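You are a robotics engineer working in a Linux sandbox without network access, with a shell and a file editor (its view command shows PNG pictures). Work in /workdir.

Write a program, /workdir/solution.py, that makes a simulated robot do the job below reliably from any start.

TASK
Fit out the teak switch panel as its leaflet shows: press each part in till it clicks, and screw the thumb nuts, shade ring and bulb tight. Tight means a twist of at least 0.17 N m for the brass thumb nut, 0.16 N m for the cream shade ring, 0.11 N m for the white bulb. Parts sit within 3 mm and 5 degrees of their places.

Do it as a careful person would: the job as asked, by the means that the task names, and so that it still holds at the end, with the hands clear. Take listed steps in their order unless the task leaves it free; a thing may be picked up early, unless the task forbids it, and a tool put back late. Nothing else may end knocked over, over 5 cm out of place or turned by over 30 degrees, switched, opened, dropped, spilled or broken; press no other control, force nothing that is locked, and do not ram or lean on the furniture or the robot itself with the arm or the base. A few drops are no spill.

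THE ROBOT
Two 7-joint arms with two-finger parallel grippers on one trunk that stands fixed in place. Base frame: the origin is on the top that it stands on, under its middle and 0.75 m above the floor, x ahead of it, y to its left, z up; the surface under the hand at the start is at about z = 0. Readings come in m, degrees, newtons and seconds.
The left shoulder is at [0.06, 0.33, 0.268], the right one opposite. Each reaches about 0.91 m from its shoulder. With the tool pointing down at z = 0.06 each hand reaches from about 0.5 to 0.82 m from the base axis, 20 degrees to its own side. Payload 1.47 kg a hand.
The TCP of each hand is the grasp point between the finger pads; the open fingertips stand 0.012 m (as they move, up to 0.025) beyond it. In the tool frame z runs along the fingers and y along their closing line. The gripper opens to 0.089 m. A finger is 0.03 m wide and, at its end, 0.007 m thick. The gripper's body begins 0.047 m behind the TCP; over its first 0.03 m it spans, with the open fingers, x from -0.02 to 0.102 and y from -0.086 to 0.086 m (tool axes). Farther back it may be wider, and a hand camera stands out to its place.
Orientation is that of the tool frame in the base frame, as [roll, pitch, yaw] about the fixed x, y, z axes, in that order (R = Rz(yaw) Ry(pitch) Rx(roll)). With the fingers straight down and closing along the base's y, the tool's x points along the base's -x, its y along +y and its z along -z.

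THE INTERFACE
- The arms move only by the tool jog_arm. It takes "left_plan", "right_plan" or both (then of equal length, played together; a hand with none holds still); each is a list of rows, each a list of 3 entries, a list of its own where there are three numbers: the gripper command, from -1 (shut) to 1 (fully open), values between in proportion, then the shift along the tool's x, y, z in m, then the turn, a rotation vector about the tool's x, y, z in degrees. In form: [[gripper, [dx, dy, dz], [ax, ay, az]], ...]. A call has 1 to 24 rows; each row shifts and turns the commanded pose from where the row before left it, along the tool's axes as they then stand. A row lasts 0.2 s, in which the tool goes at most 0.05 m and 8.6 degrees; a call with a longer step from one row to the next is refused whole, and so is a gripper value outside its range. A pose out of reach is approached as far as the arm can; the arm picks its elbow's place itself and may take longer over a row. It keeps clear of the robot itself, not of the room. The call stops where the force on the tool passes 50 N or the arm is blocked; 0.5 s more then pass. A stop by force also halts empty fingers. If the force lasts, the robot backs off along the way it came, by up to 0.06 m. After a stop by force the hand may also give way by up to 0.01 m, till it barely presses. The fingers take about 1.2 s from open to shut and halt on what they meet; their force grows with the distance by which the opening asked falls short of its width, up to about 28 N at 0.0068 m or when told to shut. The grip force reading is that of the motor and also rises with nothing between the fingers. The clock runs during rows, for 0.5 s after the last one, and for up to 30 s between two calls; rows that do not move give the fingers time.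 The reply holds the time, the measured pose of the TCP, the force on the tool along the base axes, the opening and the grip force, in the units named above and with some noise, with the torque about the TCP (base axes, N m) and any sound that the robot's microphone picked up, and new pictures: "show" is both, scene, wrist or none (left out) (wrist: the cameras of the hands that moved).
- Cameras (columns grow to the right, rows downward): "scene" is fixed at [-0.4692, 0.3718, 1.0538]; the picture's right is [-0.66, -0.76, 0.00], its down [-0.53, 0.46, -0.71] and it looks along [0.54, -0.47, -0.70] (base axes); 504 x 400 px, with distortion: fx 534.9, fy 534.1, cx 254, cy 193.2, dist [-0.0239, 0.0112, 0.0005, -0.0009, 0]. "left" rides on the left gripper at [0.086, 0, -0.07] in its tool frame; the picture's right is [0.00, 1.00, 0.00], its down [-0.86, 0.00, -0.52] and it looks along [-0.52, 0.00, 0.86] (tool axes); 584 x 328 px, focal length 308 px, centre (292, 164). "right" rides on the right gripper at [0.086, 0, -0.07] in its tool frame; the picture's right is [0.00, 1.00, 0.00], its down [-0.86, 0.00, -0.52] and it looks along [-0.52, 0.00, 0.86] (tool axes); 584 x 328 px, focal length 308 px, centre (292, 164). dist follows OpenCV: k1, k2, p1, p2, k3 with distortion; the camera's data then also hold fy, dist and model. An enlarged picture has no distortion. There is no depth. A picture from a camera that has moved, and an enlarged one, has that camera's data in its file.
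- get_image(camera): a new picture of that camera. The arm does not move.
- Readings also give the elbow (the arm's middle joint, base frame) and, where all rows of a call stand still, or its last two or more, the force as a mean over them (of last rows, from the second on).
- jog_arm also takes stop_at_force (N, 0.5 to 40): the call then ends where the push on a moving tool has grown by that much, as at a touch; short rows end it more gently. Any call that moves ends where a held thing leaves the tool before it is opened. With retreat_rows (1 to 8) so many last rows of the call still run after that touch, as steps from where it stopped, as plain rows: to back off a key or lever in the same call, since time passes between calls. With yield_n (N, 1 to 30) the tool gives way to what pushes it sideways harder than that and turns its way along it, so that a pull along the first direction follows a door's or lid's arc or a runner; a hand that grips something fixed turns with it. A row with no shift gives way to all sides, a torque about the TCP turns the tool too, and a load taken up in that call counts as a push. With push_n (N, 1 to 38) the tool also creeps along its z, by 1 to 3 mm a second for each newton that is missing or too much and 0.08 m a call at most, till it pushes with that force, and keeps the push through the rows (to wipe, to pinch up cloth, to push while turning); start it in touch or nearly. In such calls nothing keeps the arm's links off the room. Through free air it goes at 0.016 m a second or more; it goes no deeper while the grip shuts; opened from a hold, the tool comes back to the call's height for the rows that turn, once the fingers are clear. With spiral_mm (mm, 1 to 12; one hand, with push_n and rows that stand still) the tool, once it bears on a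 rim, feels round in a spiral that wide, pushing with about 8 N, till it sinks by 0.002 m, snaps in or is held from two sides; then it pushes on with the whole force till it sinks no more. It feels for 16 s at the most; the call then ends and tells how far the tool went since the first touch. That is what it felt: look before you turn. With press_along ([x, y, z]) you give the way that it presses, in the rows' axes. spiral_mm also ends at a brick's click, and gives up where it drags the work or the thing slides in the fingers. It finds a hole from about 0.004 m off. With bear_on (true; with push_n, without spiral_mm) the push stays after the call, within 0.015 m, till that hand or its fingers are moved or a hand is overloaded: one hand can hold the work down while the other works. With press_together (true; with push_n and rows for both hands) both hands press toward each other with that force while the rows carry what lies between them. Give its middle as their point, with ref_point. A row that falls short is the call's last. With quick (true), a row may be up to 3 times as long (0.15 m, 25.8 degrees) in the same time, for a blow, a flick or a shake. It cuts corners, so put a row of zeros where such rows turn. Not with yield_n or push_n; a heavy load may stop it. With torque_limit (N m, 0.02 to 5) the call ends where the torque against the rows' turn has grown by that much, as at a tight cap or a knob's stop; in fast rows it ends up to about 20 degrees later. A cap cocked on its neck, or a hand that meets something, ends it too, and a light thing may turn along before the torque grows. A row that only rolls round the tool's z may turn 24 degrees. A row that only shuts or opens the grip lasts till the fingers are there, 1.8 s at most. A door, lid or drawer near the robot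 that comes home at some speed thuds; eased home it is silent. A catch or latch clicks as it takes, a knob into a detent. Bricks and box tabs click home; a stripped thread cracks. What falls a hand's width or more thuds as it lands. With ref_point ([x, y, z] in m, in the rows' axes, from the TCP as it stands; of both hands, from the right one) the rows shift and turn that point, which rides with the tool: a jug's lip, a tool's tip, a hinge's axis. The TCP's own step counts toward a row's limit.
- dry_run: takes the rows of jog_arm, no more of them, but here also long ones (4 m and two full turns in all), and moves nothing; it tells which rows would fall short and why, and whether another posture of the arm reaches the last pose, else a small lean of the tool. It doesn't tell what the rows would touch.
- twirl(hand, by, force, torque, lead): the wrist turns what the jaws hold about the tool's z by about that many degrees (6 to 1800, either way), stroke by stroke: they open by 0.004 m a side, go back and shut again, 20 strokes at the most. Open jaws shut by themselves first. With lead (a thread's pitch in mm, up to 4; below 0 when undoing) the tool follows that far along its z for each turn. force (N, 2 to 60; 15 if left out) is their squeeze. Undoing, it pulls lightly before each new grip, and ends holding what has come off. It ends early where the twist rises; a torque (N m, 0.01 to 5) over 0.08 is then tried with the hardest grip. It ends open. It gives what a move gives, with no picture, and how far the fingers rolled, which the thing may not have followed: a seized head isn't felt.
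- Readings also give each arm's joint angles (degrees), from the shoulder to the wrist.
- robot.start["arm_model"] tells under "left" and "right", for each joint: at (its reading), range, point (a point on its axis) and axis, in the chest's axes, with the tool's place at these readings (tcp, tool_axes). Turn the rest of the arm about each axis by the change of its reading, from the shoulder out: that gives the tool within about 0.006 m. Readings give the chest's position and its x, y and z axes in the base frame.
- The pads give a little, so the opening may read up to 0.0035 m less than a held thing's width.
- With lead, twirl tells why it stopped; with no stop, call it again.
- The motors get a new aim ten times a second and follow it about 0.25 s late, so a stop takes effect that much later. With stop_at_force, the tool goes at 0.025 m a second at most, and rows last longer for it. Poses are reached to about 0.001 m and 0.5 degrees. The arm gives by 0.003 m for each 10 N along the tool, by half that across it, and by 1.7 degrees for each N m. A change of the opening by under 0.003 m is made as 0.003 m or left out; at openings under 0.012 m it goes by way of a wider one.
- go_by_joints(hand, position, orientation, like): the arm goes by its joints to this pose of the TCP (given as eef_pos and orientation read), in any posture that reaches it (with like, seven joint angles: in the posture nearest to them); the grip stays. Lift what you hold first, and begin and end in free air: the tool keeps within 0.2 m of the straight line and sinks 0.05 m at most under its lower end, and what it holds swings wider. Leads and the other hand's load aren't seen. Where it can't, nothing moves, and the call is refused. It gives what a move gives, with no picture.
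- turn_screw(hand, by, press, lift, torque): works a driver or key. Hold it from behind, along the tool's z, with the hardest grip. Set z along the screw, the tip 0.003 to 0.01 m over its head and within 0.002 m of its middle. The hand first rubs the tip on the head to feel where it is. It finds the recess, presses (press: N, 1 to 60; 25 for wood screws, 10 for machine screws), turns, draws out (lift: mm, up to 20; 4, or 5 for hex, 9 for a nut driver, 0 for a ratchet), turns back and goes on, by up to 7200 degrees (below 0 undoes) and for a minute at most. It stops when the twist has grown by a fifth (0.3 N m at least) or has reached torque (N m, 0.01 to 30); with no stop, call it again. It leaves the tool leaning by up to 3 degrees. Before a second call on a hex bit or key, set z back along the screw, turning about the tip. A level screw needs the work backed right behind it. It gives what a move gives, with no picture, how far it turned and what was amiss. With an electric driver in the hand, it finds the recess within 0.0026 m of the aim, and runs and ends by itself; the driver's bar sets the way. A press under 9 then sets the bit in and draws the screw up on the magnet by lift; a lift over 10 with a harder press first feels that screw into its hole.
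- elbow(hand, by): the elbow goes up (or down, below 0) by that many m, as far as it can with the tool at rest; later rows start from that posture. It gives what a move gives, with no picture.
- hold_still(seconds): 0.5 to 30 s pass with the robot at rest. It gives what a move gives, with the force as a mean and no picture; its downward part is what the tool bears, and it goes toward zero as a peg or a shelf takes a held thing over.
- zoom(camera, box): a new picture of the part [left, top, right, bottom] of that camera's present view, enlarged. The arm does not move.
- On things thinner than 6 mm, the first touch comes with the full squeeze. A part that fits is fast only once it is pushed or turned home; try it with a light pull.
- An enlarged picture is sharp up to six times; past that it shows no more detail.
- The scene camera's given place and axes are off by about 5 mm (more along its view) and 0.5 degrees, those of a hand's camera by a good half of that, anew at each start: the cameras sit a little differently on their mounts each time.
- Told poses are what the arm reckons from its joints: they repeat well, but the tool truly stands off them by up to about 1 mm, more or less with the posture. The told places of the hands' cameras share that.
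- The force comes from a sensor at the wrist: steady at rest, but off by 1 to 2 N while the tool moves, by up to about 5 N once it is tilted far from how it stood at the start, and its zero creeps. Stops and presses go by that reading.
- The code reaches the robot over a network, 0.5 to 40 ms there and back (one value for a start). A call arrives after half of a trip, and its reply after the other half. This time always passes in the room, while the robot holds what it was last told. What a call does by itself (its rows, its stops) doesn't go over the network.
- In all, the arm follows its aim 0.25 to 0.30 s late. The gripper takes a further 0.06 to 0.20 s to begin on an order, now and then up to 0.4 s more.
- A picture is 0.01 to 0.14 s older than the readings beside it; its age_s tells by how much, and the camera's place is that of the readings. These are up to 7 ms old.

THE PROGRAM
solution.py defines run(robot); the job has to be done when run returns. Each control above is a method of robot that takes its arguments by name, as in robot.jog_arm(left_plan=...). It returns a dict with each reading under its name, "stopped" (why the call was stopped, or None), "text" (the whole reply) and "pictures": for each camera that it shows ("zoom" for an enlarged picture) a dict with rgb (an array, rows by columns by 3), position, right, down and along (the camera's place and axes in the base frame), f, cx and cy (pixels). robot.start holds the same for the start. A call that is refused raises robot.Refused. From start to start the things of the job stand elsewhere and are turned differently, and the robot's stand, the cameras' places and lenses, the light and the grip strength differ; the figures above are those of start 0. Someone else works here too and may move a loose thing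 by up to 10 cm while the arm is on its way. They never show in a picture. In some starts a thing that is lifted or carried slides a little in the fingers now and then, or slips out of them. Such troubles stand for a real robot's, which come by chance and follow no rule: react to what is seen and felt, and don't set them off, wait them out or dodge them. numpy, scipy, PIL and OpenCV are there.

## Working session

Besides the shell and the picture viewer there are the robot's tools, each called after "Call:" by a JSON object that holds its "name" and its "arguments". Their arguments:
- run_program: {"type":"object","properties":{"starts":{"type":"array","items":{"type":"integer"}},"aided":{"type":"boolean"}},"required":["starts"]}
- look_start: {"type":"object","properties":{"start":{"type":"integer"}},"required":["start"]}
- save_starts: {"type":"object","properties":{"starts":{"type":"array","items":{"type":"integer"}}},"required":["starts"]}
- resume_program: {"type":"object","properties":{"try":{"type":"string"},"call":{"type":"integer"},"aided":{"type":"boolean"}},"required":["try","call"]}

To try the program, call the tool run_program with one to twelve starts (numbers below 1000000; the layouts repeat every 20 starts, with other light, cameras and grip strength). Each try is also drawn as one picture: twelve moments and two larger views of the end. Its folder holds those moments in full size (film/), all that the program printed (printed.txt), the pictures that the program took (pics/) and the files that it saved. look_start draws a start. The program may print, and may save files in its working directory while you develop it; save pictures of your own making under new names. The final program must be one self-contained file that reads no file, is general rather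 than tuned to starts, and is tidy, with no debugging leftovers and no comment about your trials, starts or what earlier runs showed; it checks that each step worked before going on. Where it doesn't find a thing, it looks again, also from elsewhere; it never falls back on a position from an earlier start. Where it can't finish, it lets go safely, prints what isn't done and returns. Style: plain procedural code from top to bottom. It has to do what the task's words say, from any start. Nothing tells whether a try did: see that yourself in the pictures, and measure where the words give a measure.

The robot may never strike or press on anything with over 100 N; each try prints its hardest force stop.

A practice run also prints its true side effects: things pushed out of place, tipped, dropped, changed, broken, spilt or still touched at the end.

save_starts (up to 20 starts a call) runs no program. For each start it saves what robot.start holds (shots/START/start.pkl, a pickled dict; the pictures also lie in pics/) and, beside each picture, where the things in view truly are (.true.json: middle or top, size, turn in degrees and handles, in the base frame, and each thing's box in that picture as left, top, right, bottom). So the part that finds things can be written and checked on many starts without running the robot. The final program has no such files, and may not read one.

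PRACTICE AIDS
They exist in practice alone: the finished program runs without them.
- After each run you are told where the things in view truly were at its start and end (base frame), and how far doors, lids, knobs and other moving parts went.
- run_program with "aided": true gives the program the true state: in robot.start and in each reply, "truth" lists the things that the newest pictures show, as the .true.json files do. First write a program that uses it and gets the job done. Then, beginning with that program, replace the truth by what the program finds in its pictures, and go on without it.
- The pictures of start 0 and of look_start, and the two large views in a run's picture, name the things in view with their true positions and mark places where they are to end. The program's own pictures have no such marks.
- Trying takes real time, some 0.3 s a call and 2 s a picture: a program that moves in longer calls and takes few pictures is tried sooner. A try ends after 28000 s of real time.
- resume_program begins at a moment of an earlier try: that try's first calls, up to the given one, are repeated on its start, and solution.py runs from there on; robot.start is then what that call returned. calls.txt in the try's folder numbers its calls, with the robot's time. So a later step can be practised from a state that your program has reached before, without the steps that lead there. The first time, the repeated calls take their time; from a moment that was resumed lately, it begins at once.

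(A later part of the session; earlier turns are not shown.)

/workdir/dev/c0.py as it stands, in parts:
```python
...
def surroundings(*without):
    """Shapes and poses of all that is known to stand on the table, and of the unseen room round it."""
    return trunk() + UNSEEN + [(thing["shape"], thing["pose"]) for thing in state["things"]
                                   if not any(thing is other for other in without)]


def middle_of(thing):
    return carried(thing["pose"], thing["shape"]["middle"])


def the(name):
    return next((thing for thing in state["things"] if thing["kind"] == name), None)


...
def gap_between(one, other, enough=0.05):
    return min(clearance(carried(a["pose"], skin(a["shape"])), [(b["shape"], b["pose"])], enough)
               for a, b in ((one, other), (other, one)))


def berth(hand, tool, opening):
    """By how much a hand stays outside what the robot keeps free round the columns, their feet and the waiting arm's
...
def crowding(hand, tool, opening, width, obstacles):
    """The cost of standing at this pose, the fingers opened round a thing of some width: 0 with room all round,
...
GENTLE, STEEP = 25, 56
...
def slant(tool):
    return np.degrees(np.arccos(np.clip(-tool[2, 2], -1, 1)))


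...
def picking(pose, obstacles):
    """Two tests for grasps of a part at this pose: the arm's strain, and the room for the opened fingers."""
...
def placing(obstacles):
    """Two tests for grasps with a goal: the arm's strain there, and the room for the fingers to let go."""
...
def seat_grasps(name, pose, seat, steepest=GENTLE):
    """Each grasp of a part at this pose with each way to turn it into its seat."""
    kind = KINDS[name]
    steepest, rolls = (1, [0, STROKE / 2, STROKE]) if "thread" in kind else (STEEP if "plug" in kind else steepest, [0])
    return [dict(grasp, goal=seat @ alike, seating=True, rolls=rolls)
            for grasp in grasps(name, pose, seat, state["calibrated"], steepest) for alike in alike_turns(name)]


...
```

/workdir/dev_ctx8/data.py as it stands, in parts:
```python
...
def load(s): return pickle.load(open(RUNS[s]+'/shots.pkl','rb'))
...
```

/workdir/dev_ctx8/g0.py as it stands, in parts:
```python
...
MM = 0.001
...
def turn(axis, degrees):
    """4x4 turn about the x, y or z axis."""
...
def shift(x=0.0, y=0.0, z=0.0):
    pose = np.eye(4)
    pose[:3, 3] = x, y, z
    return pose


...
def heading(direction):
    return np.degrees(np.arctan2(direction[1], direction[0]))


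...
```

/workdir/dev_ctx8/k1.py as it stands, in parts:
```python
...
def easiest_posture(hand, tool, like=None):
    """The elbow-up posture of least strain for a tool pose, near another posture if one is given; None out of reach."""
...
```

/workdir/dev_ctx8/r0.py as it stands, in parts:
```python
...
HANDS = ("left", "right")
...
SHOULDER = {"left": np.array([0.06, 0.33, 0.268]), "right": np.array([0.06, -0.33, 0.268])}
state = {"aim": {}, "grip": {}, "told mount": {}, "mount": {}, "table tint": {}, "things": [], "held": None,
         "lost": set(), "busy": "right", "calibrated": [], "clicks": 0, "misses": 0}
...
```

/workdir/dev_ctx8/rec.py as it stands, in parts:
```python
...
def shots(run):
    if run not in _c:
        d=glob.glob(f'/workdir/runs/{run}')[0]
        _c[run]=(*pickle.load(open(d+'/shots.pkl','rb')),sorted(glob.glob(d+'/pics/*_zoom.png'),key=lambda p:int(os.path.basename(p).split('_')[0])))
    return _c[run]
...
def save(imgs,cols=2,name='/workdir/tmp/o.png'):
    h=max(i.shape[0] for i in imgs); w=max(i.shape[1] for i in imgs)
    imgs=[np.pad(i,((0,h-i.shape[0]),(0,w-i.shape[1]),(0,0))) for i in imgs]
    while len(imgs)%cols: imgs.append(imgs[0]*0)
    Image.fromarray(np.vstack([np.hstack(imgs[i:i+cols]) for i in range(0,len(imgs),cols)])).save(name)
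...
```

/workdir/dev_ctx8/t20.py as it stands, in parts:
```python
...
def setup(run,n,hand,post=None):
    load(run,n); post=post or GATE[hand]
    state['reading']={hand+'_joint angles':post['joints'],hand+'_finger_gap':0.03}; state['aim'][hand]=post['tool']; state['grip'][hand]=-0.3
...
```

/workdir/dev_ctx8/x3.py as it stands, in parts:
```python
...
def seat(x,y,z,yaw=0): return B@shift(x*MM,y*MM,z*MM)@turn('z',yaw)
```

```bash
cd /workdir/dev; cat r0.py; cat p0.py
```

```text
from g1 import *

# ---------------------------------------------------------------- moving the arms

HANDS = ("left", "right")
WIDEST = 0.0887
SHOULDER = {"left": np.array([0.06, 0.33, 0.268]), "right": np.array([0.06, -0.33, 0.268])}
state = {"aim": {}, "grip": {}, "told mount": {}, "mount": {}, "table tint": {}, "things": [], "held": None,
         "lost": set(), "busy": "right", "calibrated": [], "clicks": 0, "misses": 0}


class Setback(Exception):
    """Something didn't go as meant; the step is tried again from a fresh look."""


def tool_pose(hand):
    reading = state["reading"]
    pose = shift(*reading[hand + "_eef_pos"])
    pose[:3, :3] = Rotation.from_euler("xyz", reading[hand + "_orientation"], degrees=True).as_matrix()
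    return pose


def joint_angles(hand):
    return np.array(state["reading"][hand + "_joint angles"])


def finger_gap(hand):
    return state["reading"][hand + "_finger_gap"]


def tip_reach(gap):
    """How far the fingertips stand beyond the TCP at this opening."""
    return np.sqrt(0.055 ** 2 - (0.0355 - (WIDEST - gap) / 2) ** 2) - 0.030


def raised(pose, height):
    return shift(z=height) @ pose


def call(control, **arguments):
    """Runs a control that gives readings, and keeps them."""
    state["reading"] = getattr(state["robot"], control)(**arguments)
    state["clicks"] += any(line.startswith("heard") and ("snap" in line or "click" in line)
                           for line in state["reading"]["text"].splitlines())
    for hand in HANDS:
        distance, angle = apart(state["aim"][hand], tool_pose(hand))
        if distance > 0.002 or angle > 1.2:
            state["aim"][hand] = tool_pose(hand)
    trace(control, arguments)  # DEV
    return state["reading"]


def poses_between(start, poses, pace, swing):
    """Poses on the straight ways from pose to pose, at most pace (m) and swing (degrees) apart."""
    steps = []
    for goal in poses:
        step = pose_step(inverse(start) @ goal)
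        count = int(np.ceil(max(1, np.linalg.norm(step[:3]) / pace, np.degrees(np.linalg.norm(step[3:])) / swing)))
        steps += [start @ step_pose(step * done / count) for done in range(1, count + 1)]
        start = goal
    return steps


def rows_through(hand, poses, pace, swing):
    steps = [state["aim"][hand]] + poses_between(state["aim"][hand], poses, pace, swing)
    moves = [pose_step(inverse(start) @ goal) for start, goal in zip(steps, steps[1:])]
    return [[state["grip"][hand], move[:3].tolist(), np.degrees(move[3:]).tolist()] for move in moves]


def still_rows(hand, count):
    return [[state["grip"][hand], [0.0, 0.0, 0.0], [0.0, 0.0, 0.0]]] * count


def play(hand, poses, pace, rest, **options):
    """Sends the rows that lead through the poses; tells whether they all ran and left the tool near the last."""
    steps = poses_between(state["aim"][hand], poses, pace, 8.4)
    while steps:
        leg, steps = steps[:21], steps[21:]
        rows = rows_through(hand, leg, 0.049, 8.5) + still_rows(hand, 0 if steps else rest)
        state["aim"][hand] = leg[-1]
        stopped = call("jog_arm", **{hand + "_plan": rows}, **options)["stopped"]
        distance, angle = apart(leg[-1], tool_pose(hand))
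        if stopped or distance > 0.025 or angle > 10:
            state["aim"][hand] = tool_pose(hand)
            return False
    return True


def jog(hand, poses, pace=0.045, rest=1, **options):
    """Moves the tool through the poses and makes up for a small miss; tells whether it got to the last one."""
    if not play(hand, poses, pace, rest, **options):
        return False
    for again in (not options, not options, False):
        distance, angle = apart(poses[-1], tool_pose(hand))
        if not again or (distance < 0.002 and angle < 1.2):
            break
        log("SETTLE", round(distance, 4), round(angle, 1))  # DEV
        hold(hand, 1)
        state["aim"][hand] = tool_pose(hand)
        if not play(hand, poses[-1:], 0.01, 1):
            return False
    return distance < 0.003 and angle < 2


def hold(hand, count=2, **options):
    reply = call("jog_arm", **{hand + "_plan": still_rows(hand, count)}, **options)
    if options:
        state["aim"][hand] = tool_pose(hand)
    return reply


def push(hand, force, count=6, **options):
    """Presses straight down with this force; the tool gives way sideways, so that nothing is wedged or dragged."""
    hold(hand, count, push_n=force, press_along=(-tool_pose(hand)[2, :3]).tolist(), **(options or {"yield_n": 1}))


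def grip_command(opening):
    return float(np.clip(2 * opening / WIDEST - 1, -1, 1))


def set_fingers(hand, opening):
    state["grip"][hand] = grip_command(opening)
    return hold(hand, 1)


def rehearse(hand, poses):
    """What the robot says of taking the tool straight through these poses."""
    answer = state["robot"].dry_run(**{hand + "_plan": rows_through(hand, poses, 1.0, 170)})["text"]
    return answer


def in_reach(hand, poses):
    answer = rehearse(hand, poses)  # DEV
    if "fall short" in answer: log("   dry", len(poses), answer[:260])  # DEV
    return "fall short" not in answer  # DEV
    return "fall short" not in rehearse(hand, poses)


def attainable(hand, *poses):
    """Whether the arm has some posture, clear of the robot, for each of these poses."""
    return all("no clear posture" not in rehearse(hand, [pose]) for pose in poses)
from k1 import *

# ---------------------------------------------------------------- the parts (mm, z up from the foot)


def side_marks(width, places, breadth, low, high):
    """Outlines of the brass contacts on both long sides of a leg."""
    outlines = []
    for y in places:
        outline = np.array([[width / 2, y + dy * breadth / 2, z]
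                            for dy, z in ((-1, low), (1, low), (1, high), (-1, high))]) * MM
        outlines += [outline, outline * [-1, -1, 1]]
    return outlines


def dome(radius, middle, height, angles):
    return [(radius * np.cos(a), middle + height * np.sin(a)) for a in np.radians(angles)]


def pins(radius, length):
    return [turned([(radius - 0.6, 0), (radius, 1), (radius, length)], x) for x in (-9.5, 9.5)]


def module_shape(top):
    return make_shape([block(20.2, 38.2, 0, 18, 1.5, (2, 0)), block(24, 46, 18, 30.2, 1.7, (1, 1)), top],
                      side_marks(20.2, (-10.1, 10.1), 5.4, 7.5, 12.3))


BOARD_TOP = 33
SLOTS = [-117 + 29 * number for number in range(7)]
STUDS = (-143, 83)
NEAR_ROW, FAR_ROW = -45, 38
BOARD = make_shape(
    [block(330, 160, 0, BOARD_TOP, 4), turned([(27, BOARD_TOP), (27, 40.7), (23.5, 44.2)], 112, FAR_ROW),
     turned([(18, 44.2), (18, 66.5), (17, 67.5)], 112, FAR_ROW)]
    + [turned([(radius, low), (radius, high)], x, NEAR_ROW)
       for x in STUDS for radius, low, high in ((8, BOARD_TOP, 45.5), (2.8, 45.5, 68))],
    [oblong(21, 39, BOARD_TOP, x=x, y=NEAR_ROW) for x in SLOTS] + [oblong(39, 39, BOARD_TOP, x=134, y=NEAR_ROW)]
    + [oblong(47, 39, BOARD_TOP, x=x, y=FAR_ROW) for x in (-38, 26)]
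    + [oblong(23, 45, BOARD_TOP, x=x, y=FAR_ROW) for x in (-135, -95)] + [circle(14.3, 67.5, 112, FAR_ROW)])
RACK = make_shape([block(170, 56, 0, 22, 3)],
                  [circle(13.7, 22, 58)] + [circle(3, 22, x + side) for x in (2, -60) for side in (-9.5, 9.5)])

# The least and the most by which a colour is lighter, warmer and greener than the table.
COLOURS = {"table": ((-0.8, -0.09, -0.03), (0.27, 0.09, 0.03)), "teak": ((-0.9, 0.15, -0.12), (0.2, 0.6, -0.02)),
           "oak": ((-0.6, 0.1, 0.0), (0.4, 0.6, 0.12)), "cream": ((0.12, -0.24, -0.02), (0.8, -0.05, 0.05)),
           "white": ((-0.2, -2, -0.25), (2, -0.2, 0.03)), "grey": ((-0.7, -0.6, -0.09), (0.45, -0.2, 0.02)),
           "black": ((-4, -0.7, -0.11), (0.0, -0.16, 0.02)), "plain": ((-4, -0.7, -0.11), (2, -0.16, 0.02)),
           "brown": ((-2, -0.25, -0.22), (0.1, 0.55, -0.075)), "red": ((-2, 0, -1), (0.5, 2, -0.22)),
           "brass": ((-1.5, -0.3, 0.075), (1.5, 2, 0.6)), "green": ((-2, -0.9, 0.07), (1, -0.05, 1)),
           "blue": ((-1, -3, -0.5), (1, -0.62, 0.3)), "dark": ((-5, -2, -0.3), (-0.2, 2, 0.07))}


def side_grip(bearing, width, half, low, high, cost=0.0, middle=0):
    """Two opposite faces to hold a part by: how far apart, half their breadth, their lower and upper end, their middle."""
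    return {"frame": turn("z", bearing), "width": width, "half": half, "low": low, "high": high, "cost": cost,
            "middle": middle, "deepest": low + 2}


def end_grip(length):
    """A hold on a plug that lies flat, between its pins and its head."""
    return dict(side_grip(0, length, 9, -3, 3, 3), frame=shift(z=length / 2 * MM) @ turn("x", 90), deepest=-99)


# "turns" is how many turns about z look alike (0: round), "entry" how far above its seat a part first touches (mm),
# "solid" how much of its outline its colour fills, "rests" what it can lie on, and "deck" the height of a flat top.
# "thread" holds the pitch (mm), the twist to ask for (N m), the squeeze (N) and the thread's length (mm).
MODULE_GRIPS = [side_grip(0, 46, 11, 18, 30), side_grip(90, 24, 22, 18, 30)]
SWITCH = {"shape": module_shape(block(13, 23.6, 30.2, 44, 2, (0, 1), 1.2)), "turns": 2, "entry": 17.5,
          "grips": MODULE_GRIPS + [side_grip(90, 12.6, 10, 31, 44, 0.8), side_grip(0, 23, 5, 31, 44, 1.5)]}
SOCKET = {"shape": make_shape([block(45.5, 37.6, 0, 17.7, 1.5, (1.5, 0)), block(52, 46, 17.7, 30, 3)],
                              [circle(2.75, 30, x) for x in (-9.5, 9.5)] + [circle(2.4, 30.2, 0, y) for y in (-17, 17)]),
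          "turns": 2, "rests": "foot flank side head", "entry": 17.5,
          "grips": [side_grip(0, 46, 23, 18, 30), side_grip(90, 52, 20, 18, 30)]}
KINDS = {
    "board": {"shape": BOARD, "colour": "teak", "turns": 1, "solid": 0.6, "deck": BOARD_TOP},
    "rack": {"shape": RACK, "colour": "oak", "turns": 1, "solid": 0.5, "deck": 22},
    "cover strip": {"shape": make_shape([block(250, 54, 0, 10, 4.4)],
                                        [oblong(16, 28, 10, x=29 * number) for number in range(-3, 4)]
                                        + [circle(3.1, 10, x) for x in (-113, 113)]),
                    "colour": "cream", "turns": 2, "solid": 0.6, "deck": 10, "entry": 23,
                    "grips": [side_grip(0, 54, 20, 0, 10, abs(x) / 25, x) for x in (0, -25, 25, -50, 50)]},
    "red module": dict(SWITCH, colour="red"),
    "white module": dict(SWITCH, colour="white"),
    "brown module": dict(SWITCH, colour="brown"),
    "bell module": {"shape": module_shape(turned([(6.3, 30.2), (6, 43), (5.2, 44)])), "colour": "black", "turns": 2,
                    "entry": 17.5, "grips": MODULE_GRIPS + [side_grip(bearing, 12.3, 2, 31, 44, 2) for bearing in (0, 90)]},
    "thumb nut": {"shape": make_shape([turned([(7.9, 0), (7.9, 6.4)]), turned([(11.85, 6.4), (11.85, 18)])],
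                                      [circle(3.15, 18), circle(3.15, 0)[::-1]]),
                  "colour": "brass", "turns": 0, "rests": "foot side head", "entry": 12, "thread": (1.0, 0.24, 15, 6),
                  "grips": [side_grip(0, 23.7, 2, 6.5, 18)]},
    "fuse carrier": {"shape": make_shape([block(22.3, 44.3, 0, 18, 1.5, (1.5, 0)), block(28, 52, 18, 29.5, 3.2, (1.2, 1.8)),
                                          block(15.8, 41.2, 29.5, 44.2, 4, (0, 1.5), 1)],
                                         side_marks(22.3, (-14, 14), 7, 4.5, 14)
                                         + [circle(4.6, 44.4, 0, y) for y in (-11, 11)]),
                     "colour": "white", "turns": 2, "entry": 17.5,
                     "grips": [side_grip(0, 52, 11, 18, 29), side_grip(90, 28, 23, 18, 29),
                               side_grip(90, 15.5, 17, 30, 44, 0.6), side_grip(0, 41, 5, 30, 44, 1)]},
    "white socket": dict(SOCKET, colour="white"),
    "brown socket": dict(SOCKET, colour="brown"),
    "shade ring": {"shape": make_shape([turned([(26.75, 0), (26.75, 16)])], [circle(18.9, 16), circle(18.9, 0)[::-1]]),
                   "colour": "cream", "turns": 0, "rests": "foot side", "solid": 0.3, "entry": 23,
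                   "thread": (2.0, 0.23, 15, 3.5), "grips": [side_grip(0, 53.5, 2, 1, 16)]},
    "regulator": {"shape": make_shape([block(37.5, 37.5, 0, 18, 1.5, (1.5, 0)), block(46, 46, 18, 30, 3.4, (1, 1)),
                                       turned([(3, 30), (3, 41), (2, 42)])]),
                  "colour": "grey", "turns": 4, "rests": "foot side", "entry": 17.5,
                  "grips": [side_grip(bearing, 46, 20, 18, 30) for bearing in (0, 90)]},
    "bulb": {"shape": make_shape([turned([(11.1, 0), (12.6, 2), (12.6, 21.5)]),
                                  turned([(13.5, 21.5), (15.8, 32.8), (18.8, 41.8)]),
                                  turned([(18.8, 41.8)] + dome(22.9, 54.8, 23.2, [-18, 0, 20, 40, 60, 80]))]),
             "colour": "white", "turns": 0, "rests": "foot side", "entry": 21, "thread": (3.0, 0.16, 12, 6),
             "grips": [side_grip(0, 45.8, 3, 46, 62)]},
    "knob": {"shape": make_shape([turned([(14, 0), (13.2, 20)])], [circle(9, 20), circle(3.2, 0)[::-1]]),
             "colour": "plain", "turns": 0, "rests": "foot side head", "solid": 0.7, "entry": 11,
             "grips": [side_grip(0, 28, 2, 2, 20)]},
    "charger": {"shape": make_shape(pins(1.9, 16.5) + [block(36, 22, 16.5, 60, 4, (1.5, 1.5))]), "colour": "black",
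                "turns": 2, "rests": "side flank head", "entry": 16, "plug": True,
                "grips": [side_grip(90, 36, 9, 19, 58), side_grip(0, 22, 15, 19, 58), end_grip(60)]},
    "night light": {"shape": make_shape(pins(2.3, 15.6) + [block(36, 26, 15.6, 35.4, 5.6, (1.5, 2)),
                                                           turned([(12.2, 35.4)] + dome(12.4, 50, 12, [0, 25, 50, 75]))]),
                    "colour": "green", "turns": 2, "rests": "foot side flank", "entry": 16, "plug": True,
                    "grips": [side_grip(90, 36, 9, 17, 34), side_grip(0, 26, 14, 17, 34), end_grip(62)]},
}

# The leaflet's steps: the parts of each, and where their feet sit on the board (x, y, z in mm).
ROW = ["red", "white", "white", "brown", "white", "brown", "bell"]
STEPS = [[(colour + " module", (x, NEAR_ROW, 15)) for colour, x in zip(ROW, SLOTS)],
         [("cover strip", (-30, NEAR_ROW, 46))],
         [("thumb nut", (x, NEAR_ROW, 56)) for x in STUDS],
         [("fuse carrier", (x, FAR_ROW, 15)) for x in (-135, -95)],
         [("white socket", (-38, FAR_ROW, 15.5)), ("brown socket", (26, FAR_ROW, 15.5))],
         [("shade ring", (112, FAR_ROW, 44.2)), ("regulator", (134, NEAR_ROW, 15))],
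         [("bulb", (112, FAR_ROW, 46)), ("knob", (134, NEAR_ROW, 45.5))],
         [("charger", (-38, FAR_ROW, 29.5)), ("night light", (26, FAR_ROW, 29.5))]]


def rest_poses(name):
    """The ways a kind of thing can lie on a level face, the usual one first, each with the headings that tell it apart."""
    kind = KINDS[name]
    shape, turns = kind["shape"], kind["turns"]
    if "deck" in kind:
        return [(np.eye(4), np.arange(0, 360 / turns, 3))]
    planes = ConvexHull(shape["points"]).equations
    ways = {"foot": np.eye(4), "side": turn("x", 90), "head": turn("x", 180), "flank": turn("y", 90)}
    rests = []
    for way in [ways[word] for word in kind.get("rests", "foot flank side").split()]:
        rate = planes[:, :3] @ -way[2, :3]
        face = planes[np.argmax(rate / -(planes[:, :3] @ shape["middle"] + planes[:, 3]))]
        pose = np.eye(4)
        pose[:3, :3] = Rotation.align_vectors([-UP], [way[:3, :3] @ face[:3]])[0].as_matrix() @ way[:3, :3]
        pose = shift(*-carried(pose, shape["middle"])[:2], -face[3]) @ pose
        level = abs(pose[2, 2]) > 0.99
        rests.append((pose, np.arange(0, (360 / turns if turns else 1) if level else 360, 12)))
    return rests


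PARTS = [name for name in KINDS if "deck" not in KINDS[name]]
RESTS = {name: rest_poses(name) for name in KINDS}
```

```bash
cd /workdir/dev; cat t20.py; cat > t24.py <<'E'
from t20 import *
SH=pickle.load(open('../runs/041_start11/shots.pkl','rb'))[0]; print(len(SH))
setup('041_start11',len(SH)-1,'right')
b=the('board')['pose']; seat=b@shift(83*MM,-45*MM,56*MM); print(seat[:3,3])
for hand in HANDS:
  for z in (0.09,0.11,0.14):
    print(hand,z)
    for a in range(0,360,30):
        t=shift(*seat[:2,3],z)@turn('z',a)@turn('x',180); p=easiest_posture(hand,t)
        print('   ',a,p and (p['joints'].round(),round(p['strain'],1)),round(berth(hand,t,0.032)*1000), round(crowding(hand,t,0.032,0.024,surroundings()[:6]),1))
    break
E
OMP_NUM_THREADS=1 python3 t24.py
```

```text
from rec import *
import c0,time
def setup(run,n,hand,post=None):
    load(run,n); post=post or GATE[hand]
    state['reading']={hand+'_joint angles':post['joints'],hand+'_finger_gap':0.03}; state['aim'][hand]=post['tool']; state['grip'][hand]=-0.3
def near(name,xy): return min((t for t in state['things'] if t['kind']==name),key=lambda t:np.linalg.norm(middle_of(t)[:2]-xy))
if __name__=='__main__':
    setup('036_start16',15,'right'); th=near('red module',[0.05,-0.24]); print(middle_of(th),heading(th['pose'][:,0]))
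    seat=the('board')['pose']@shift(-0.117,-0.045,0.015)
    for gen in (direct_plans(th,seat,GENTLE),ferry_plans(th,seat,free_spots(th,seat[:3,3]))):
      seen=[]
      for p in itertools.islice(gen,200):
        h=p['hand']; tool=pick_pose(th['pose'],p)
        if tried_before(seen,h,tool): continue
        seen.append((h,tool))
        if len(seen)>6: break
        goal=tool@shift(z=-BACK); there=easiest_posture(h,goal,easiest_posture(h,tool)); pts=hand_points(p['opening'])
        print(h,round(p['cost'],1),round(slant(tool)),'back',goal[:3,3],there['joints'].round(),'wrist',there['wrist'])
        for height in CRUISE[:3]:
            o=[]
            for pose in poses_over(h,goal,height-goal[2,3]):
                over=easiest_posture(h,pose,there)
                o.append('x' if not over else 'far' if np.abs(over['joints']-there['joints']).max()>=100 else 'line' if not line_clear(pose,goal,pts) else 'swing' if not swing_clear(h,GATE[h],over,pts) else 'OK')
            print('   ',height,o)
76
[ 0.216 -0.438  0.056]
left 0.09
    0 None 9 inf
    30 None 9 inf
    60 None 9 inf
    90 None 9 inf
    120 None -15 inf
    150 None -36 inf
    180 None -7 inf
    210 None 9 inf
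    240 None 9 inf
    270 None 9 inf
    300 None 9 inf
    330 None 9 inf
right 0.09
    0 (array([-48., -55.,  20., 181.,  20.,  55., -48.]), 1.2) 66 0.1
    30 (array([-21., -56., -21., 181., -21.,  55., -51.]), 1.2) 65 0.1
    60 (array([-21., -56., -21., 181., -21.,  55., -81.]), 1.2) 58 0.1
    90 (array([ -21.,  -56.,  -21.,  181.,  -21.,   55., -111.]), 1.3) 66 0.1
    120 (array([ -21.,  -56.,  -21.,  181.,  -21.,   55., -141.]), 1.4) 31 0.7
    150 (array([-57., -59.,  33., 180.,  33.,  59., 153.]), 1.8) 17 2.0
    180 (array([-48., -55.,  20., 181.,  20.,  55., 132.]), 1.3) 43 0.2
    210 (array([-48., -55.,  20., 181.,  20.,  55., 102.]), 1.2) 65 0.1
    240 (array([-48., -55.,  20., 181.,  20.,  55.,  72.]), 1.2) 58 0.1
    270 (array([-48., -55.,  20., 181.,  20.,  55.,  42.]), 1.2) 66 0.1
    300 (array([-48., -55.,  20., 181.,  20.,  55.,  12.]), 1.2) 66 0.1
    330 (array([-48., -55.,  20., 181.,  20.,  55., -18.]), 1.2) 66 0.1
```

```bash
cd /workdir/dev; cat > t24.py <<'E'
from t20 import *
import glob,json
for r in (0.16,0.17,0.175,0.18,0.185,0.19,0.195,0.2,0.21,0.22,0.7,0.72,0.73,0.74,0.75,0.76,0.77):
    t=shift(0.06+r,-0.33,0.09)@turn('x',180); p=easiest_posture('right',t); print(r,p and (p['joints'].round(),round(p['strain'],1)))
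for f in sorted(glob.glob('../shots/*/pics/*scene*.true.json'),key=lambda f:int(f.split('/')[2])):
    T=json.load(open(f)); T=T if isinstance(T,list) else T.get('things',T)
    for t in T:
        if 'teak board' in str(t.get('name')):
            m=t.get('middle'); a=t.get('turn',t.get('turned'))
            b=shift(*m[:2])@turn('z',a)
            o=[]
            for x,y in ((-143,-45),(83,-45),(112,38)):
                s=(b@shift(x*MM,y*MM))[:2,3]; o.append([round(float(np.linalg.norm(s-SHOULDER[h][:2])),3) for h in HANDS])
            print(f.split('/')[2],m[:2],a,o)
E
OMP_NUM_THREADS=1 python3 t24.py; ls ../shots | head -30 | tr '\n' ' '
```

```text
0.16 (array([  45., -101.,  -62.,  180.,  -62.,  101.,   45.]), 3.0)
0.17 (array([ 36., -81., -52., 181., -52.,  80.,  36.]), 2.3)
0.175 (array([ 33., -74., -48., 180., -48.,  74.,  33.]), 2.1)
0.18 (array([-27., -66.,  40., 181.,  40.,  66., -27.]), 1.8)
0.185 (array([ 21., -60., -31., 181., -31.,  60.,  21.]), 1.5)
0.19 (array([ 12., -55., -18., 181., -18.,  54.,  12.]), 1.2)
0.195 (array([ -0., -51.,   0., 180.,   0.,  51.,   0.]), 0.9)
0.2 (array([ -0., -49.,   0., 179.,   0.,  50.,   0.]), 0.7)
0.21 (array([ -0., -45.,   0., 178.,   0.,  47.,   0.]), 0.5)
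0.22 (array([ -0., -41.,   0., 176.,   0.,  45.,   0.]), 0.3)
0.7 (array([ 0., 58., -0., 52.,  0., 70.,  0.]), 0.5)
0.72 None
0.73 None
0.74 None
0.75 None
0.76 None
0.77 None
0 1 10 11 12 13 14 15 16 17 18 19 2 3 4 5 6 7 8 9 Traceback (most recent call last):
  File "/workdir/dev/t24.py", line 10, in <module>
    b=shift(*m[:2])@turn('z',a)
             ~^^^^
TypeError: 'NoneType' object is not subscriptable
```

```bash
cd /workdir/dev; head -c 500 ../shots/0/pics/*scene*.true.json; echo; cat > t24.py <<'E'
from t20 import *
import glob,json
for f in sorted(glob.glob('../shots/*/pics/*scene*.true.json'),key=lambda f:int(f.split('/')[2])):
    T=json.load(open(f)); T=T if isinstance(T,list) else T.get('things',T)
    for t in T:
        if 'teak board' == str(t.get('name')):
            m=next(v for k,v in t.items() if k.startswith('middle')); a=next(v for k,v in t.items() if k.startswith('turn'))
            b=shift(*m[:2])@turn('z',a)
            o=[]
            for x,y in ((-143,-45),(83,-45),(112,38)):
                s=(b@shift(x*MM,y*MM))[:2,3]; o.append([round(float(np.linalg.norm(s-SHOULDER[h][:2])),3) for h in HANDS])
            print(f.split('/')[2],m[:2],a,o)
E
OMP_NUM_THREADS=1 python3 t24.py
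```

```text
{"time_s": 0.0, "things": [{"name": "teak board", "centre": [0.275, -0.35, 0.034], "size": [0.33, 0.16, 0.068], "yaw": -90.0, "tilt": 0, "foot_top_z": [0.0, 0.068], "box": [214, 163, 325, 250]}, {"name": "cream cover strip", "centre": [0.428, -0.274, 0.005], "size": [0.25, 0.054, 0.01], "yaw": -98.0, "tilt": 0, "foot_top_z": [0.0, 0.01], "box": [179, 163, 264, 209]}, {"name": "red indicator module", "centre": [0.264, 0.019, 0.022], "size": [0.024, 0.046, 0.044], "yaw": 26.0, "tilt": 0, "foot_topTraceback (most recent call last):
  File "/workdir/dev/t24.py", line 7, in <module>
    m=next(v for k,v in t.items() if k.startswith('middle')); a=next(v for k,v in t.items() if k.startswith('turn'))
StopIteration
```

```bash
cd /workdir/dev; sed -i "s/m=next.*/m=t['centre']; a=t['yaw']/" t24.py; OMP_NUM_THREADS=1 python3 t24.py
```

```text
0 [0.275, -0.35] -90.0 [[0.563, 0.21], [0.782, 0.199], [0.831, 0.285]]
1 [0.263, -0.019] -92.0 [[0.262, 0.484], [0.457, 0.277], [0.52, 0.309]]
2 [0.275, -0.25] -90.0 [[0.469, 0.28], [0.684, 0.17], [0.737, 0.255]]
3 [0.277, -0.449] -92.0 [[0.659, 0.179], [0.877, 0.262], [0.927, 0.342]]
4 [0.269, -0.022] -92.0 [[0.268, 0.483], [0.462, 0.278], [0.525, 0.311]]
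5 [0.275, -0.35] -90.0 [[0.563, 0.21], [0.782, 0.199], [0.831, 0.285]]
6 [0.257, -0.239] -87.0 [[0.452, 0.273], [0.673, 0.157], [0.72, 0.242]]
7 [0.281, -0.246] -91.0 [[0.468, 0.289], [0.681, 0.175], [0.735, 0.259]]
8 [0.285, -0.097] -91.0 [[0.337, 0.419], [0.54, 0.234], [0.599, 0.287]]
9 [0.291, -0.545] -87.0 [[0.756, 0.194], [0.979, 0.356], [1.022, 0.426]]
10 [0.292, -0.258] -88.0 [[0.482, 0.28], [0.699, 0.19], [0.75, 0.277]]
11 [0.257, -0.354] -88.0 [[0.562, 0.188], [0.784, 0.189], [0.83, 0.274]]
12 [0.282, -0.125] -89.0 [[0.358, 0.389], [0.568, 0.216], [0.624, 0.278]]
13 [0.292, -0.222] -87.0 [[0.449, 0.307], [0.665, 0.193], [0.717, 0.276]]
14 [0.278, -0.15] -89.0 [[0.378, 0.365], [0.59, 0.199], [0.645, 0.267]]
15 [0.281, -0.299] 89.0 [[0.816, 0.287], [0.609, 0.29], [0.548, 0.234]]
16 [0.277, -0.258] -89.0 [[0.477, 0.273], [0.694, 0.174], [0.745, 0.26]]
17 [0.296, -0.381] -89.0 [[0.599, 0.209], [0.818, 0.235], [0.867, 0.32]]
18 [0.296, -0.252] -94.0 [[0.48, 0.301], [0.687, 0.185], [0.745, 0.269]]
19 [0.275, -0.35] -90.0 [[0.563, 0.21], [0.782, 0.199], [0.831, 0.285]]
```

```bash
cd /workdir/dev; cat > t25.py <<'E'
from t20 import *
for run,n in (('041_start13',52),('041_start13',57),('036_start13',55),('036_start13',56)):
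    setup(run,n,'left'); th=the('cover strip'); print(run,n,middle_of(th),round(heading(th['pose'][:,0]),1))
    print('  ',[(t['kind'],round(gap_between(th,t)*1000,1),middle_of(t)) for t in state['things'] if t is not th and gap_between(th,t)<0.04])
    seat=the('board')['pose']@shift(-30*MM,-45*MM,46*MM)
    G=seat_grasps('cover strip',th['pose'],seat,GENTLE)
    r,rm=picking(th['pose'],surroundings()); rl,rml=placing(surroundings(th))
    A=np.array([[r(g),rm(g),rl(g),rml(g)] for g in G]); F=np.isfinite(A)
    print('  ',len(G),F.sum(0),(F[:,0]&F[:,1]).sum(),(F[:,2]&F[:,3]).sum(),F.all(1).sum())
    for g,a in zip(G,A):
        if np.isfinite(a[:2]).all(): print('     ',g['hand'],g['hold'][:3,3],round(slant(th['pose']@g['hold'])),round(heading((g['goal']@g['hold'])[:,0])),a.round(1),round(berth(g['hand'],g['goal']@g['hold'],0.062)*1000))
E
OMP_NUM_THREADS=1 python3 t25.py | head -60
```

```text
041_start13 52 [ 0.425 -0.22   0.005] 89.8
   [('board', 19.0, array([ 0.293, -0.222,  0.034])), ('stand', 15.1, array([ 0.593, -0.232,  0.13 ]))]
   200 [180   0 200 200] 0 200 0
041_start13 57 [ 0.413 -0.172  0.005] 90.0
   [('board', 9.0, array([ 0.293, -0.222,  0.034])), ('stand', 28.4, array([ 0.593, -0.232,  0.13 ]))]
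   200 [196   0 200 200] 0 200 0
036_start13 55 [ 0.413 -0.171  0.005] 90.2
   [('board', 10.2, array([ 0.292, -0.222,  0.034])), ('stand', 27.5, array([ 0.593, -0.232,  0.13 ]))]
   200 [196   8 200 200] 8 200 8
      right [0.05  0.    0.025] 0 -87 [0.  3.5 0.9 0.1] 69
      right [0.05  0.    0.025] 0 93 [0.  3.5 0.1 0.1] 137
      right [0.05  0.    0.025] 0 93 [0.1 3.5 0.8 0.1] 69
      right [0.05  0.    0.025] 0 -87 [0.1 3.5 0.2 0.1] 126
      left [0.05  0.    0.025] 0 -87 [0.1 3.5 0.  0.1] 65
      left [0.05  0.    0.025] 0 93 [0.1 3.5 0.6 0.1] 137
      left [0.05  0.    0.025] 0 93 [0.  3.5 0.7 0.1] 65
      left [0.05  0.    0.025] 0 -87 [0.  3.5 0.  0.1] 114
036_start13 56 [ 0.413 -0.173  0.005] 89.8
   [('board', 9.4, array([ 0.292, -0.222,  0.034])), ('stand', 27.4, array([ 0.593, -0.232,  0.13 ]))]
   200 [196   8 200 200] 8 200 8
      right [0.05  0.    0.025] 0 -87 [0.  3.5 0.9 0.1] 69
      right [0.05  0.    0.025] 0 93 [0.  3.5 0.1 0.1] 137
      right [0.05  0.    0.025] 0 93 [0.1 3.5 0.8 0.1] 69
      right [0.05  0.    0.025] 0 -87 [0.1 3.5 0.2 0.1] 126
      left [0.05  0.    0.025] 0 -87 [0.1 3.5 0.  0.1] 65
      left [0.05  0.    0.025] 0 93 [0.1 3.5 0.6 0.1] 137
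      left [0.05  0.    0.025] 0 93 [0.  3.5 0.7 0.1] 65
      left [0.05  0.    0.025] 0 -87 [0.  3.5 0.  0.1] 114
```

```bash
cd /workdir/runs/041_start13; ls pics | head -3; cp pics/553_zoom.png /workdir/tmp/a.png; python3 -c "
from PIL import Image
im=Image.open('/workdir/tmp/a.png'); print(im.size); im.thumbnail((1000,700)); im.save('/workdir/tmp/o.png')"
```

```text
000_left.json
000_left.png
000_right.json
(584, 328)
```

View /workdir/tmp/o.png

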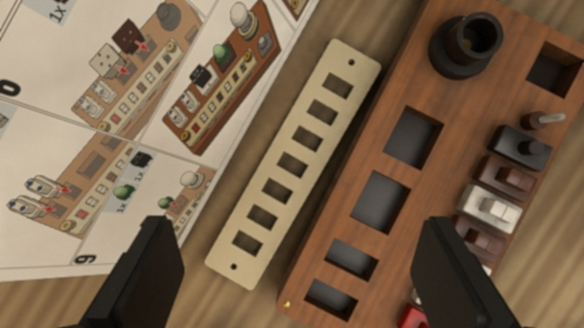

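```bash
cd /workdir/dev; cp -r /workdir/dev /workdir/dev_ctx9; cat l0.py; cat ed.py
```

```text
from d0 import *

# ---------------------------------------------------------------- looking round

PICTURE = [0, 0, 584, 328]
SURVEY = {"left": (0.04, 0.27, 0.50), "right": (-0.17, -0.40, -0.62, -0.84)}


def snap(hand):
    """A view from a hand's camera. It is taken as an enlargement, which has no distortion."""
    hold(hand, 1)
    state["aim"][hand] = tool_pose(hand)
    reply = state["robot"].zoom(camera=hand, box=PICTURE)
    view = make_view(reply["pictures"]["zoom"], hand, tool_pose(hand), finger_gap(hand))
    keep_shot(reply, view)  # DEV
    return view


def aimed(hand, place, distance, bearing, tilt, aside=0):
    """The tool's pose at which the hand's camera sees a place from that far, so many degrees off its middle."""
    tool = turn("z", bearing) @ turn("y", tilt) @ turn("x", 180)
    return shift(*(place - carried(tool @ state["mount"][hand] @ turn("y", aside), [0, 0, distance]))) @ tool


def look_poses(place, distance, hands):
    """Poses from which a hand has a free view down on a place, best first."""
    obstacles = surroundings()
    patch = place + np.vstack([circle(35, 0)[::4], [[0, 0, 0]]])
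    tall = [(shape, pose) for shape, pose in obstacles if shape["high"][2] > 0.2]

    def hindrance(option):
        if clearance(carried(option["tool"], np.vstack(gripper_points(WIDEST, WIDEST))), obstacles, 0.02) < 0.015:
            return np.inf
        eye = (option["tool"] @ state["mount"][option["hand"]])[:3, 3]
        hidden = np.any([hidden_by(shape, pose, eye, patch, 0) for shape, pose in tall], 0)
        return 8 * hidden.mean() + crowding(option["hand"], option["tool"], WIDEST, WIDEST, obstacles)

    options = []
    for hand, bearing, tilt, aside, more in itertools.product(hands, range(0, 360, 20), (0, 15, 31, -15, -27), (0, -22, 22),
                                                              (0, 0.05)):
        tool = aimed(hand, place, distance + more, bearing, STRAIGHT_DOWN + tilt, aside)
        options.append({"hand": hand, "tool": tool, "cost": (tilt / 20) ** 2 + (aside / 15) ** 2 + 30 * more
                        + 1.2 * (hand != state["busy"]) + apart(tool, state["aim"][hand])[1] / 300})
    return cheapest_first(options, lambda option: strain_at(option["hand"], option["tool"]), hindrance)


def view_from(hand, tool, lowest=0.0):
    """Takes a hand to a pose and gives its view from there; None if it can't get there."""
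    if not state["held"]:
        state["grip"][hand] = 1.0
    use(hand)
    if not travel(hand, tool, lowest=lowest):
        log("NO VIEW")  # DEV
        return None
    if not state["held"] and finger_gap(hand) < WIDEST - 0.003:
        set_fingers(hand, WIDEST)
    return snap(hand)


def view_of(place, distance):
    hands = [state["held"]["hand"]] if state["held"] else HANDS
    for option in itertools.islice(look_poses(place, distance, hands), 0, 24, 3):
        view = view_from(option["hand"], option["tool"])
        if view:
            return view
    raise Setback("no hand can look there")


def survey_views():
    """Views straight down on all of the table."""
    views = []
    for hand, stops in SURVEY.items():
        for y in stops:
            views.append(view_from(hand, aimed(hand, np.array([0.31, y, 0]), 0.4, -90, STRAIGHT_DOWN), 0.25))
    return [view for view in views if view]


def fit_mount(hand, views):
    """Finds how a hand's camera really sits, from views of the board from several sides. Tells whether they agree."""
    board, told = the("board"), state["told mount"][hand]
    posed = free_pose(BOARD, board["pose"], (8, 8, 0, 0, 0, 1.5))

    def mount(amounts):
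        return told @ step_pose(amounts[:6] * np.repeat([0.003, np.radians(0.3)], 3))

    def arrange(amounts):
        return [view["camera"] @ inverse(view["tool"] @ mount(amounts)) @ posed(amounts[6:]) for view in views]

    amounts, share, _ = fit_edges([(BOARD, view, view["robot"]) for view in views], arrange, 9,
                                  (9, 8, 7, 6, 5, 4, 3, 2, 1.5, 1.5, 1, 1))
    log("MOUNT", hand, len(views), amounts.round(2), round(share, 2))  # DEV
    if share < 0.35:
        return False
    state["mount"][hand], board["pose"] = mount(amounts), posed(amounts[6:])
    return True


def calibrate(hand, overviews):
    """Looks at the board from several sides, so that this hand's camera can guide parts into it."""
    board = the("board")["pose"]
    along = np.clip(carried(inverse(board), SHOULDER[hand])[0], -0.09, 0.09)
    tools = []
    for option in look_poses(carried(board, [along, 0, BOARD_TOP * MM]), 0.21, [hand]):
        if option["cost"] > 7 or len(tools) == 4:
            break
        if all(apart(option["tool"], other)[1] > 65 for other in tools):
            tools.append(option["tool"])
    if len(tools) < 3:
        return
    views = [view_from(hand, tool, 0.2) for tool in sorted(tools, key=lambda tool: posture_at(hand, tool)["joints"][6])]
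    views = [view for view in views if view]
    if len(views) >= 3 and fit_mount(hand, views + [view for view in overviews if view["hand"] == hand]):
        state["calibrated"].append(hand)
        for view in overviews:
            view["camera"] = view["tool"] @ state["mount"][view["hand"]]


def explained(views):
    """The table's cells that known things hide in any of the views."""
    return np.any([from_above(view, sum(silhouette(view, *item) for item in surroundings())) for view in views], 0)


def take_stock(views, zone):
    """Replaces what is known of the loose things in a zone of the table by what these views show."""
    def inside(thing):
        return zone[footprint(thing)].mean() > 0.5 if footprint(thing).any() else False

    bare = seen_as("table", views)
    forget([thing for thing in loose_parts() if inside(thing)])
    doubtful = [thing for thing in state["things"] if thing["kind"] == "clutter" and inside(thing)]
    forget(doubtful)
    find_parts(views, zone)
    clear = bare | grown(explained(views), 2)
    state["things"] += [thing for thing in doubtful if clear[footprint(thing)].mean() < 0.6]
    state["bare"] |= bare


def mark_clutter(views):
    """Adds what is neither table nor a known thing as a thing to keep clear of; a wide one may also be tall."""
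    seen = np.any([from_above(view, view["open"]) for view in views], 0)
    unknown = seen & state["top"] & ~state["bare"] & ~grown(explained(views), 3)
    for places in patches(grown(grown(unknown, -1), 1), 0.00012):
        height = 0.16 if len(places) * CELL ** 2 > 0.002 else 0.03
        state["things"].append(clutter(np.vstack([places, places + height * UP]), "clutter"))


def survey():
    """Finds the table's edge, the stands, the board and all that lies about, and calibrates the cameras."""
    views = survey_views()
    if not views:
        raise Setback("the table can't be looked at")
    state["bare"] = seen_as("table", views)
    state["top"] = table_top(state["bare"])
    stands = find_stands(seen_as("white", views) & ~state["bare"] & state["top"])
    board = find_flat("board", views)
    if not board:
        raise Setback("the board isn't to be seen")
    state["things"] = [dict(board, seat=np.eye(4))] + stands
    for hand in HANDS[::-1]:
        calibrate(hand, views)
    if not state["calibrated"]:
        raise Setback("no camera could be calibrated")
    state["things"] += [thing for thing in (find_flat("rack", views), find_flat("cover strip", views)) if thing]
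    take_stock(views, work_zone())
    mark_clutter(views)


def work_zone():
    return state["top"] & (np.abs(CELLS[..., 1] - the("board")["pose"][1, 3]) < 0.66)


def look_at(place, distance=0.22):
    """Takes a fresh look at what lies round a place. Returns the view."""
    view = view_of(place, distance)
    for thing in state["things"]:
        if thing["kind"] in ("rack", "cover strip") and "seat" not in thing and shows(view, thing, 20):
            seen = rated(thing["kind"], thing["pose"], [view], [~view["open"]], (6, 4, 3, 2, 1.5, 1))
            thing.update(seen if seen["sure"] > 0.3 else {"sure": 0.0})
    take_stock([view], near_cells(place, 0.42 * distance) & grown(from_above(view, view["open"]), -3) & state["top"]
               | near_cells(place, 0.04))
    return view


def fit_board(view, reaches):
    """Follows the board, with what sits on it, to where a view shows it. Returns the share of their edges seen."""
    fixed = [thing for thing in state["things"] if "seat" in thing]
    posed = free_pose(BOARD, fixed[0]["pose"], (5, 5, 0, 0, 0, 1))
    hiding = view["robot"] + [(thing["shape"], thing["pose"]) for thing in fixed + loose_parts()]
    if state["held"]:
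        hiding.append((dict(state["held"]["thing"]["shape"], halo=MM), view["tool"] @ inverse(state["held"]["hold"])))
    amounts, share, _ = fit_edges([(thing["shape"], view, hiding) for thing in fixed],
                                  lambda amounts: [posed(amounts) @ thing["seat"] for thing in fixed], 3, reaches)
    log("BOARD", (amounts * [5, 5, 1]).round(2), round(share, 2))  # DEV
    if share > 0.3:
        move_board(posed(amounts))
    return share


def move_board(pose):
    for thing in state["things"]:
        if "seat" in thing:
            thing["pose"] = pose @ thing["seat"]


def fit_held(view):
    """Finds how the held part really sits between the fingers. Returns the share of its edges seen."""
    held = state["held"]
    shape, pose = held["thing"]["shape"], view["tool"] @ inverse(held["hold"])
    spread = (3, 0.7, 1.5, 2 if held["thing"]["kind"] == "bulb" else 0, 2.5, 0)
    fits = []
    for along, deeper, pitch in [(0, 0, 0), *itertools.product((0, -5, 5), (0, 5), (0, -14, 14, -28, 28))]:
        slid = view["tool"] @ shift(along * MM, 0, deeper * MM + 0.01) @ turn("y", pitch) @ shift(z=-0.01)
        fits.append(fit_shape(shape, slid @ inverse(held["hold"]), [view], spread, surroundings()[3:],
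                              (6, 5, 4, 3, 2, 1.5, 1, 1), view["tool"]))
        if fits[0][1] > 0.5:
            break
    middle = shift(*shape["middle"])
    best, share, _ = max(fits, key=lambda fit: fit[1] - np.dot(apart(fit[0] @ middle, pose @ middle), (12, 0.003)))
    step = pose_step(inverse(view["tool"]) @ best @ shift(*shape["middle"]) @ inverse(inverse(view["tool"]) @ pose @ shift(*shape["middle"])))  # DEV
    log("HELD", held["thing"]["kind"], (carried(inverse(view["tool"]) @ best, shape["middle"]) - carried(inverse(held["hold"]), shape["middle"])).round(5) * 1000, np.degrees(step[3:]).round(1), round(share, 2), len(fits))  # DEV
    held["hold"] = inverse(best) @ view["tool"]
    return share
def sub(f,a,b,n=1):
    s=open(f).read()
    assert s.count(a)>=1,(f,a[:60])
    assert n!=1 or s.count(a)==1,(f,a[:60],s.count(a))
    open(f,'w').write(s.replace(a,b))
def between(f,start,end,new):
    s=open(f).read(); i=s.index(start); j=s.index(end,i+1) if end else len(s)
    open(f,'w').write(s[:i]+new+s[j:])
```

```bash
cd /workdir/runs; for s in 110 104 112 118 16; do echo "--- $s"; grep -E "^(=====|SETBACK|DRAG|AWAY|PLAN|TRAVEL|JOINTS|SPIRAL|FOOT|TOP)" 041_start$s/log.txt | awk '/^=====/{h=$0; n=0; next} {if($1=="PLAN" && $0 ~ /seat True/) next; if(h){print h; h=""} print "   " $0}' | cut -c1-150; done
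```

```text
--- 110
===== ('brown module', (28, -45, 15)) 350 45
   SETBACK brown module the fingers didn't get the brown module
===== ('cover strip', (-30, -45, 46)) 465 51
   AWAY charger right seat False c4.7 w36 o47 s0/0 a0 [ 0.434 -0.351  0.011] [0.242 0.076 0.011]
===== ('thumb nut', (83, -45, 56)) 876 57
   JOINTS OFF [-15.  -0.  15.   0.   1.  -0.  -1.]
===== ('white socket', (-38, 38, 15.5)) 1272 64
   SPIRAL [-0.05   2.846  0.553]
===== ('knob', (134, -45, 45.5)) 1664 77
   DRAG knob left [-0.   -0.03  0.  ] 20 False
   TRAVEL no descent
   DRAG knob right [0.015 0.026 0.   ] 30 False
   DRAG knob left [-0.   -0.03  0.  ] 20 False
===== ('charger', (-38, 38, 29.5)) 1890 138
   PLAN charger right seat False c8.4 w36 o52 s0/0 a0 [0.221 0.063 0.011] [0.363 0.074 0.011]
   TRAVEL no descent
   SPIRAL [-2.775 -0.375  4.235]
--- 104
   TRAVEL no swing
===== ('red module', (-117, -45, 15)) 106 26
   PLAN red module left seat False c5.8 w24 o40 s22/22 a0 [0.081 0.246 0.022] [0.447 0.373 0.   ]
===== ('cover strip', (-30, -45, 46)) 433 43
   DRAG cover strip left [-0.039 -0.023  0.   ] 0 True
   SETBACK cover strip the cover strip didn't come up
===== ('thumb nut', (83, -45, 56)) 826 65
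   SPIRAL [-1.44   0.952  4.096]
===== ('knob', (134, -45, 45.5)) 1618 84
   FOOT [ 3.483 -6.093 -7.237] 28.650942047871084
   TOP -0.4833077474097891 1
===== ('charger', (-38, 38, 29.5)) 1697 89
   PLAN charger right seat False c11.4 w36 o52 s22/22 a0 [ 0.069 -0.223  0.011] [0.411 0.367 0.011]
   SPIRAL [-1.835  0.147  1.981]
===== ('night light', (26, 38, 29.5)) 1805 98
   PLAN night light right seat False c14.6 w36 o43 s32/32 a0 [ 0.459 -0.214  0.013] [0.365 0.25  0.013]
   SETBACK night light the arm was stopped over the table
   SPIRAL [-2.354 -0.056  4.325]
--- 112
===== ('red module', (-117, -45, 15)) 104 25
   SETBACK red module the fingers didn't get the red module
===== ('brown module', (-30, -45, 15)) 261 35
   JOINTS OFF [-19.  -0.  19.  -0.  -0.  -0.   0.]
===== ('cover strip', (-30, -45, 46)) 415 42
   AWAY charger right seat False c6.9 w36 o43 s12/12 a0 [ 0.452 -0.236  0.011] [0.3   0.113 0.011]
   SETBACK cover strip the fingers didn't get the charger
   AWAY charger right seat False c7.5 w36 o43 s12/12 a0 [ 0.453 -0.235  0.011] [0.33  0.165 0.011]
   SETBACK cover strip the fingers didn't get the charger
   DRAG cover strip right [0.   0.06 0.  ] 0 True
===== ('bulb', (112, 38, 46)) 1500 77
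   PLAN bulb right seat False c0.0 w46 o62 s12/12 a0 [ 0.215 -0.335  0.039] [0.315 0.145 0.   ]
===== ('charger', (-38, 38, 29.5)) 1701 86
   DRAG charger right [-0.04   0.069  0.   ] 0 True
   PLAN charger right seat False c8.7 w36 o52 s0/0 a0 [ 0.416 -0.162  0.011] [0.417 0.172 0.011]
--- 118
   JOINTS OFF [-46.  -1.  46.  -0.  -1.   1.   1.]
===== ('brown module', (-30, -45, 15)) 278 50
   SETBACK brown module the fingers didn't get the brown module
===== ('cover strip', (-30, -45, 46)) 492 60
   DRAG cover strip right [-0.019  0.011  0.   ] 0 True
   AWAY night light left seat False c15.2 w62 o69 s45/45 a0 [ 0.473 -0.37   0.013] [0.177 0.092 0.013]
   SETBACK cover strip the fingers didn't get the night light
   AWAY night light right seat False c13.4 w36 o43 s55/55 a0 [ 0.479 -0.369  0.013] [0.315 0.166 0.013]
===== ('charger', (-38, 38, 29.5)) 1781 106
   JOINTS REFUSED it found no way there; nothing moved
   JOINTS REFUSED it found no way there; nothing moved
===== ('night light', (26, 38, 29.5)) 1827 112
   JOINTS OFF [-12.  -1.  12.   0.  -1.  -0.   1.]
--- 16
===== ('red module', (-117, -45, 15)) 110 39
   TRAVEL no descent
   TRAVEL no descent
   PLAN red module right seat False c19.7 w24 o35 s45/45 a0 [ 0.051 -0.243  0.022] [0.363 0.184 0.   ]
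===== ('thumb nut', (-143, -45, 56)) 538 66
   PLAN thumb nut right seat False c4.6 w24 o31 s40/40 a0 [0.609 0.018 0.009] [0.348 0.112 0.   ]
===== ('thumb nut', (83, -45, 56)) 901 71
   SPIRAL [0.323 1.79  8.951]
===== ('fuse carrier', (-95, 38, 15)) 1254 75
   JOINTS OFF [-18.   0.  18.  -0.   0.   0.  -0.]
===== ('charger', (-38, 38, 29.5)) 1758 97
   PLAN charger right seat False c11.2 w60 o76 s0/0 a0 [ 0.361 -0.574  0.011] [0.372 0.098 0.011]
   TRAVEL no descent
   JOINTS REFUSED it found no way there; nothing moved
```

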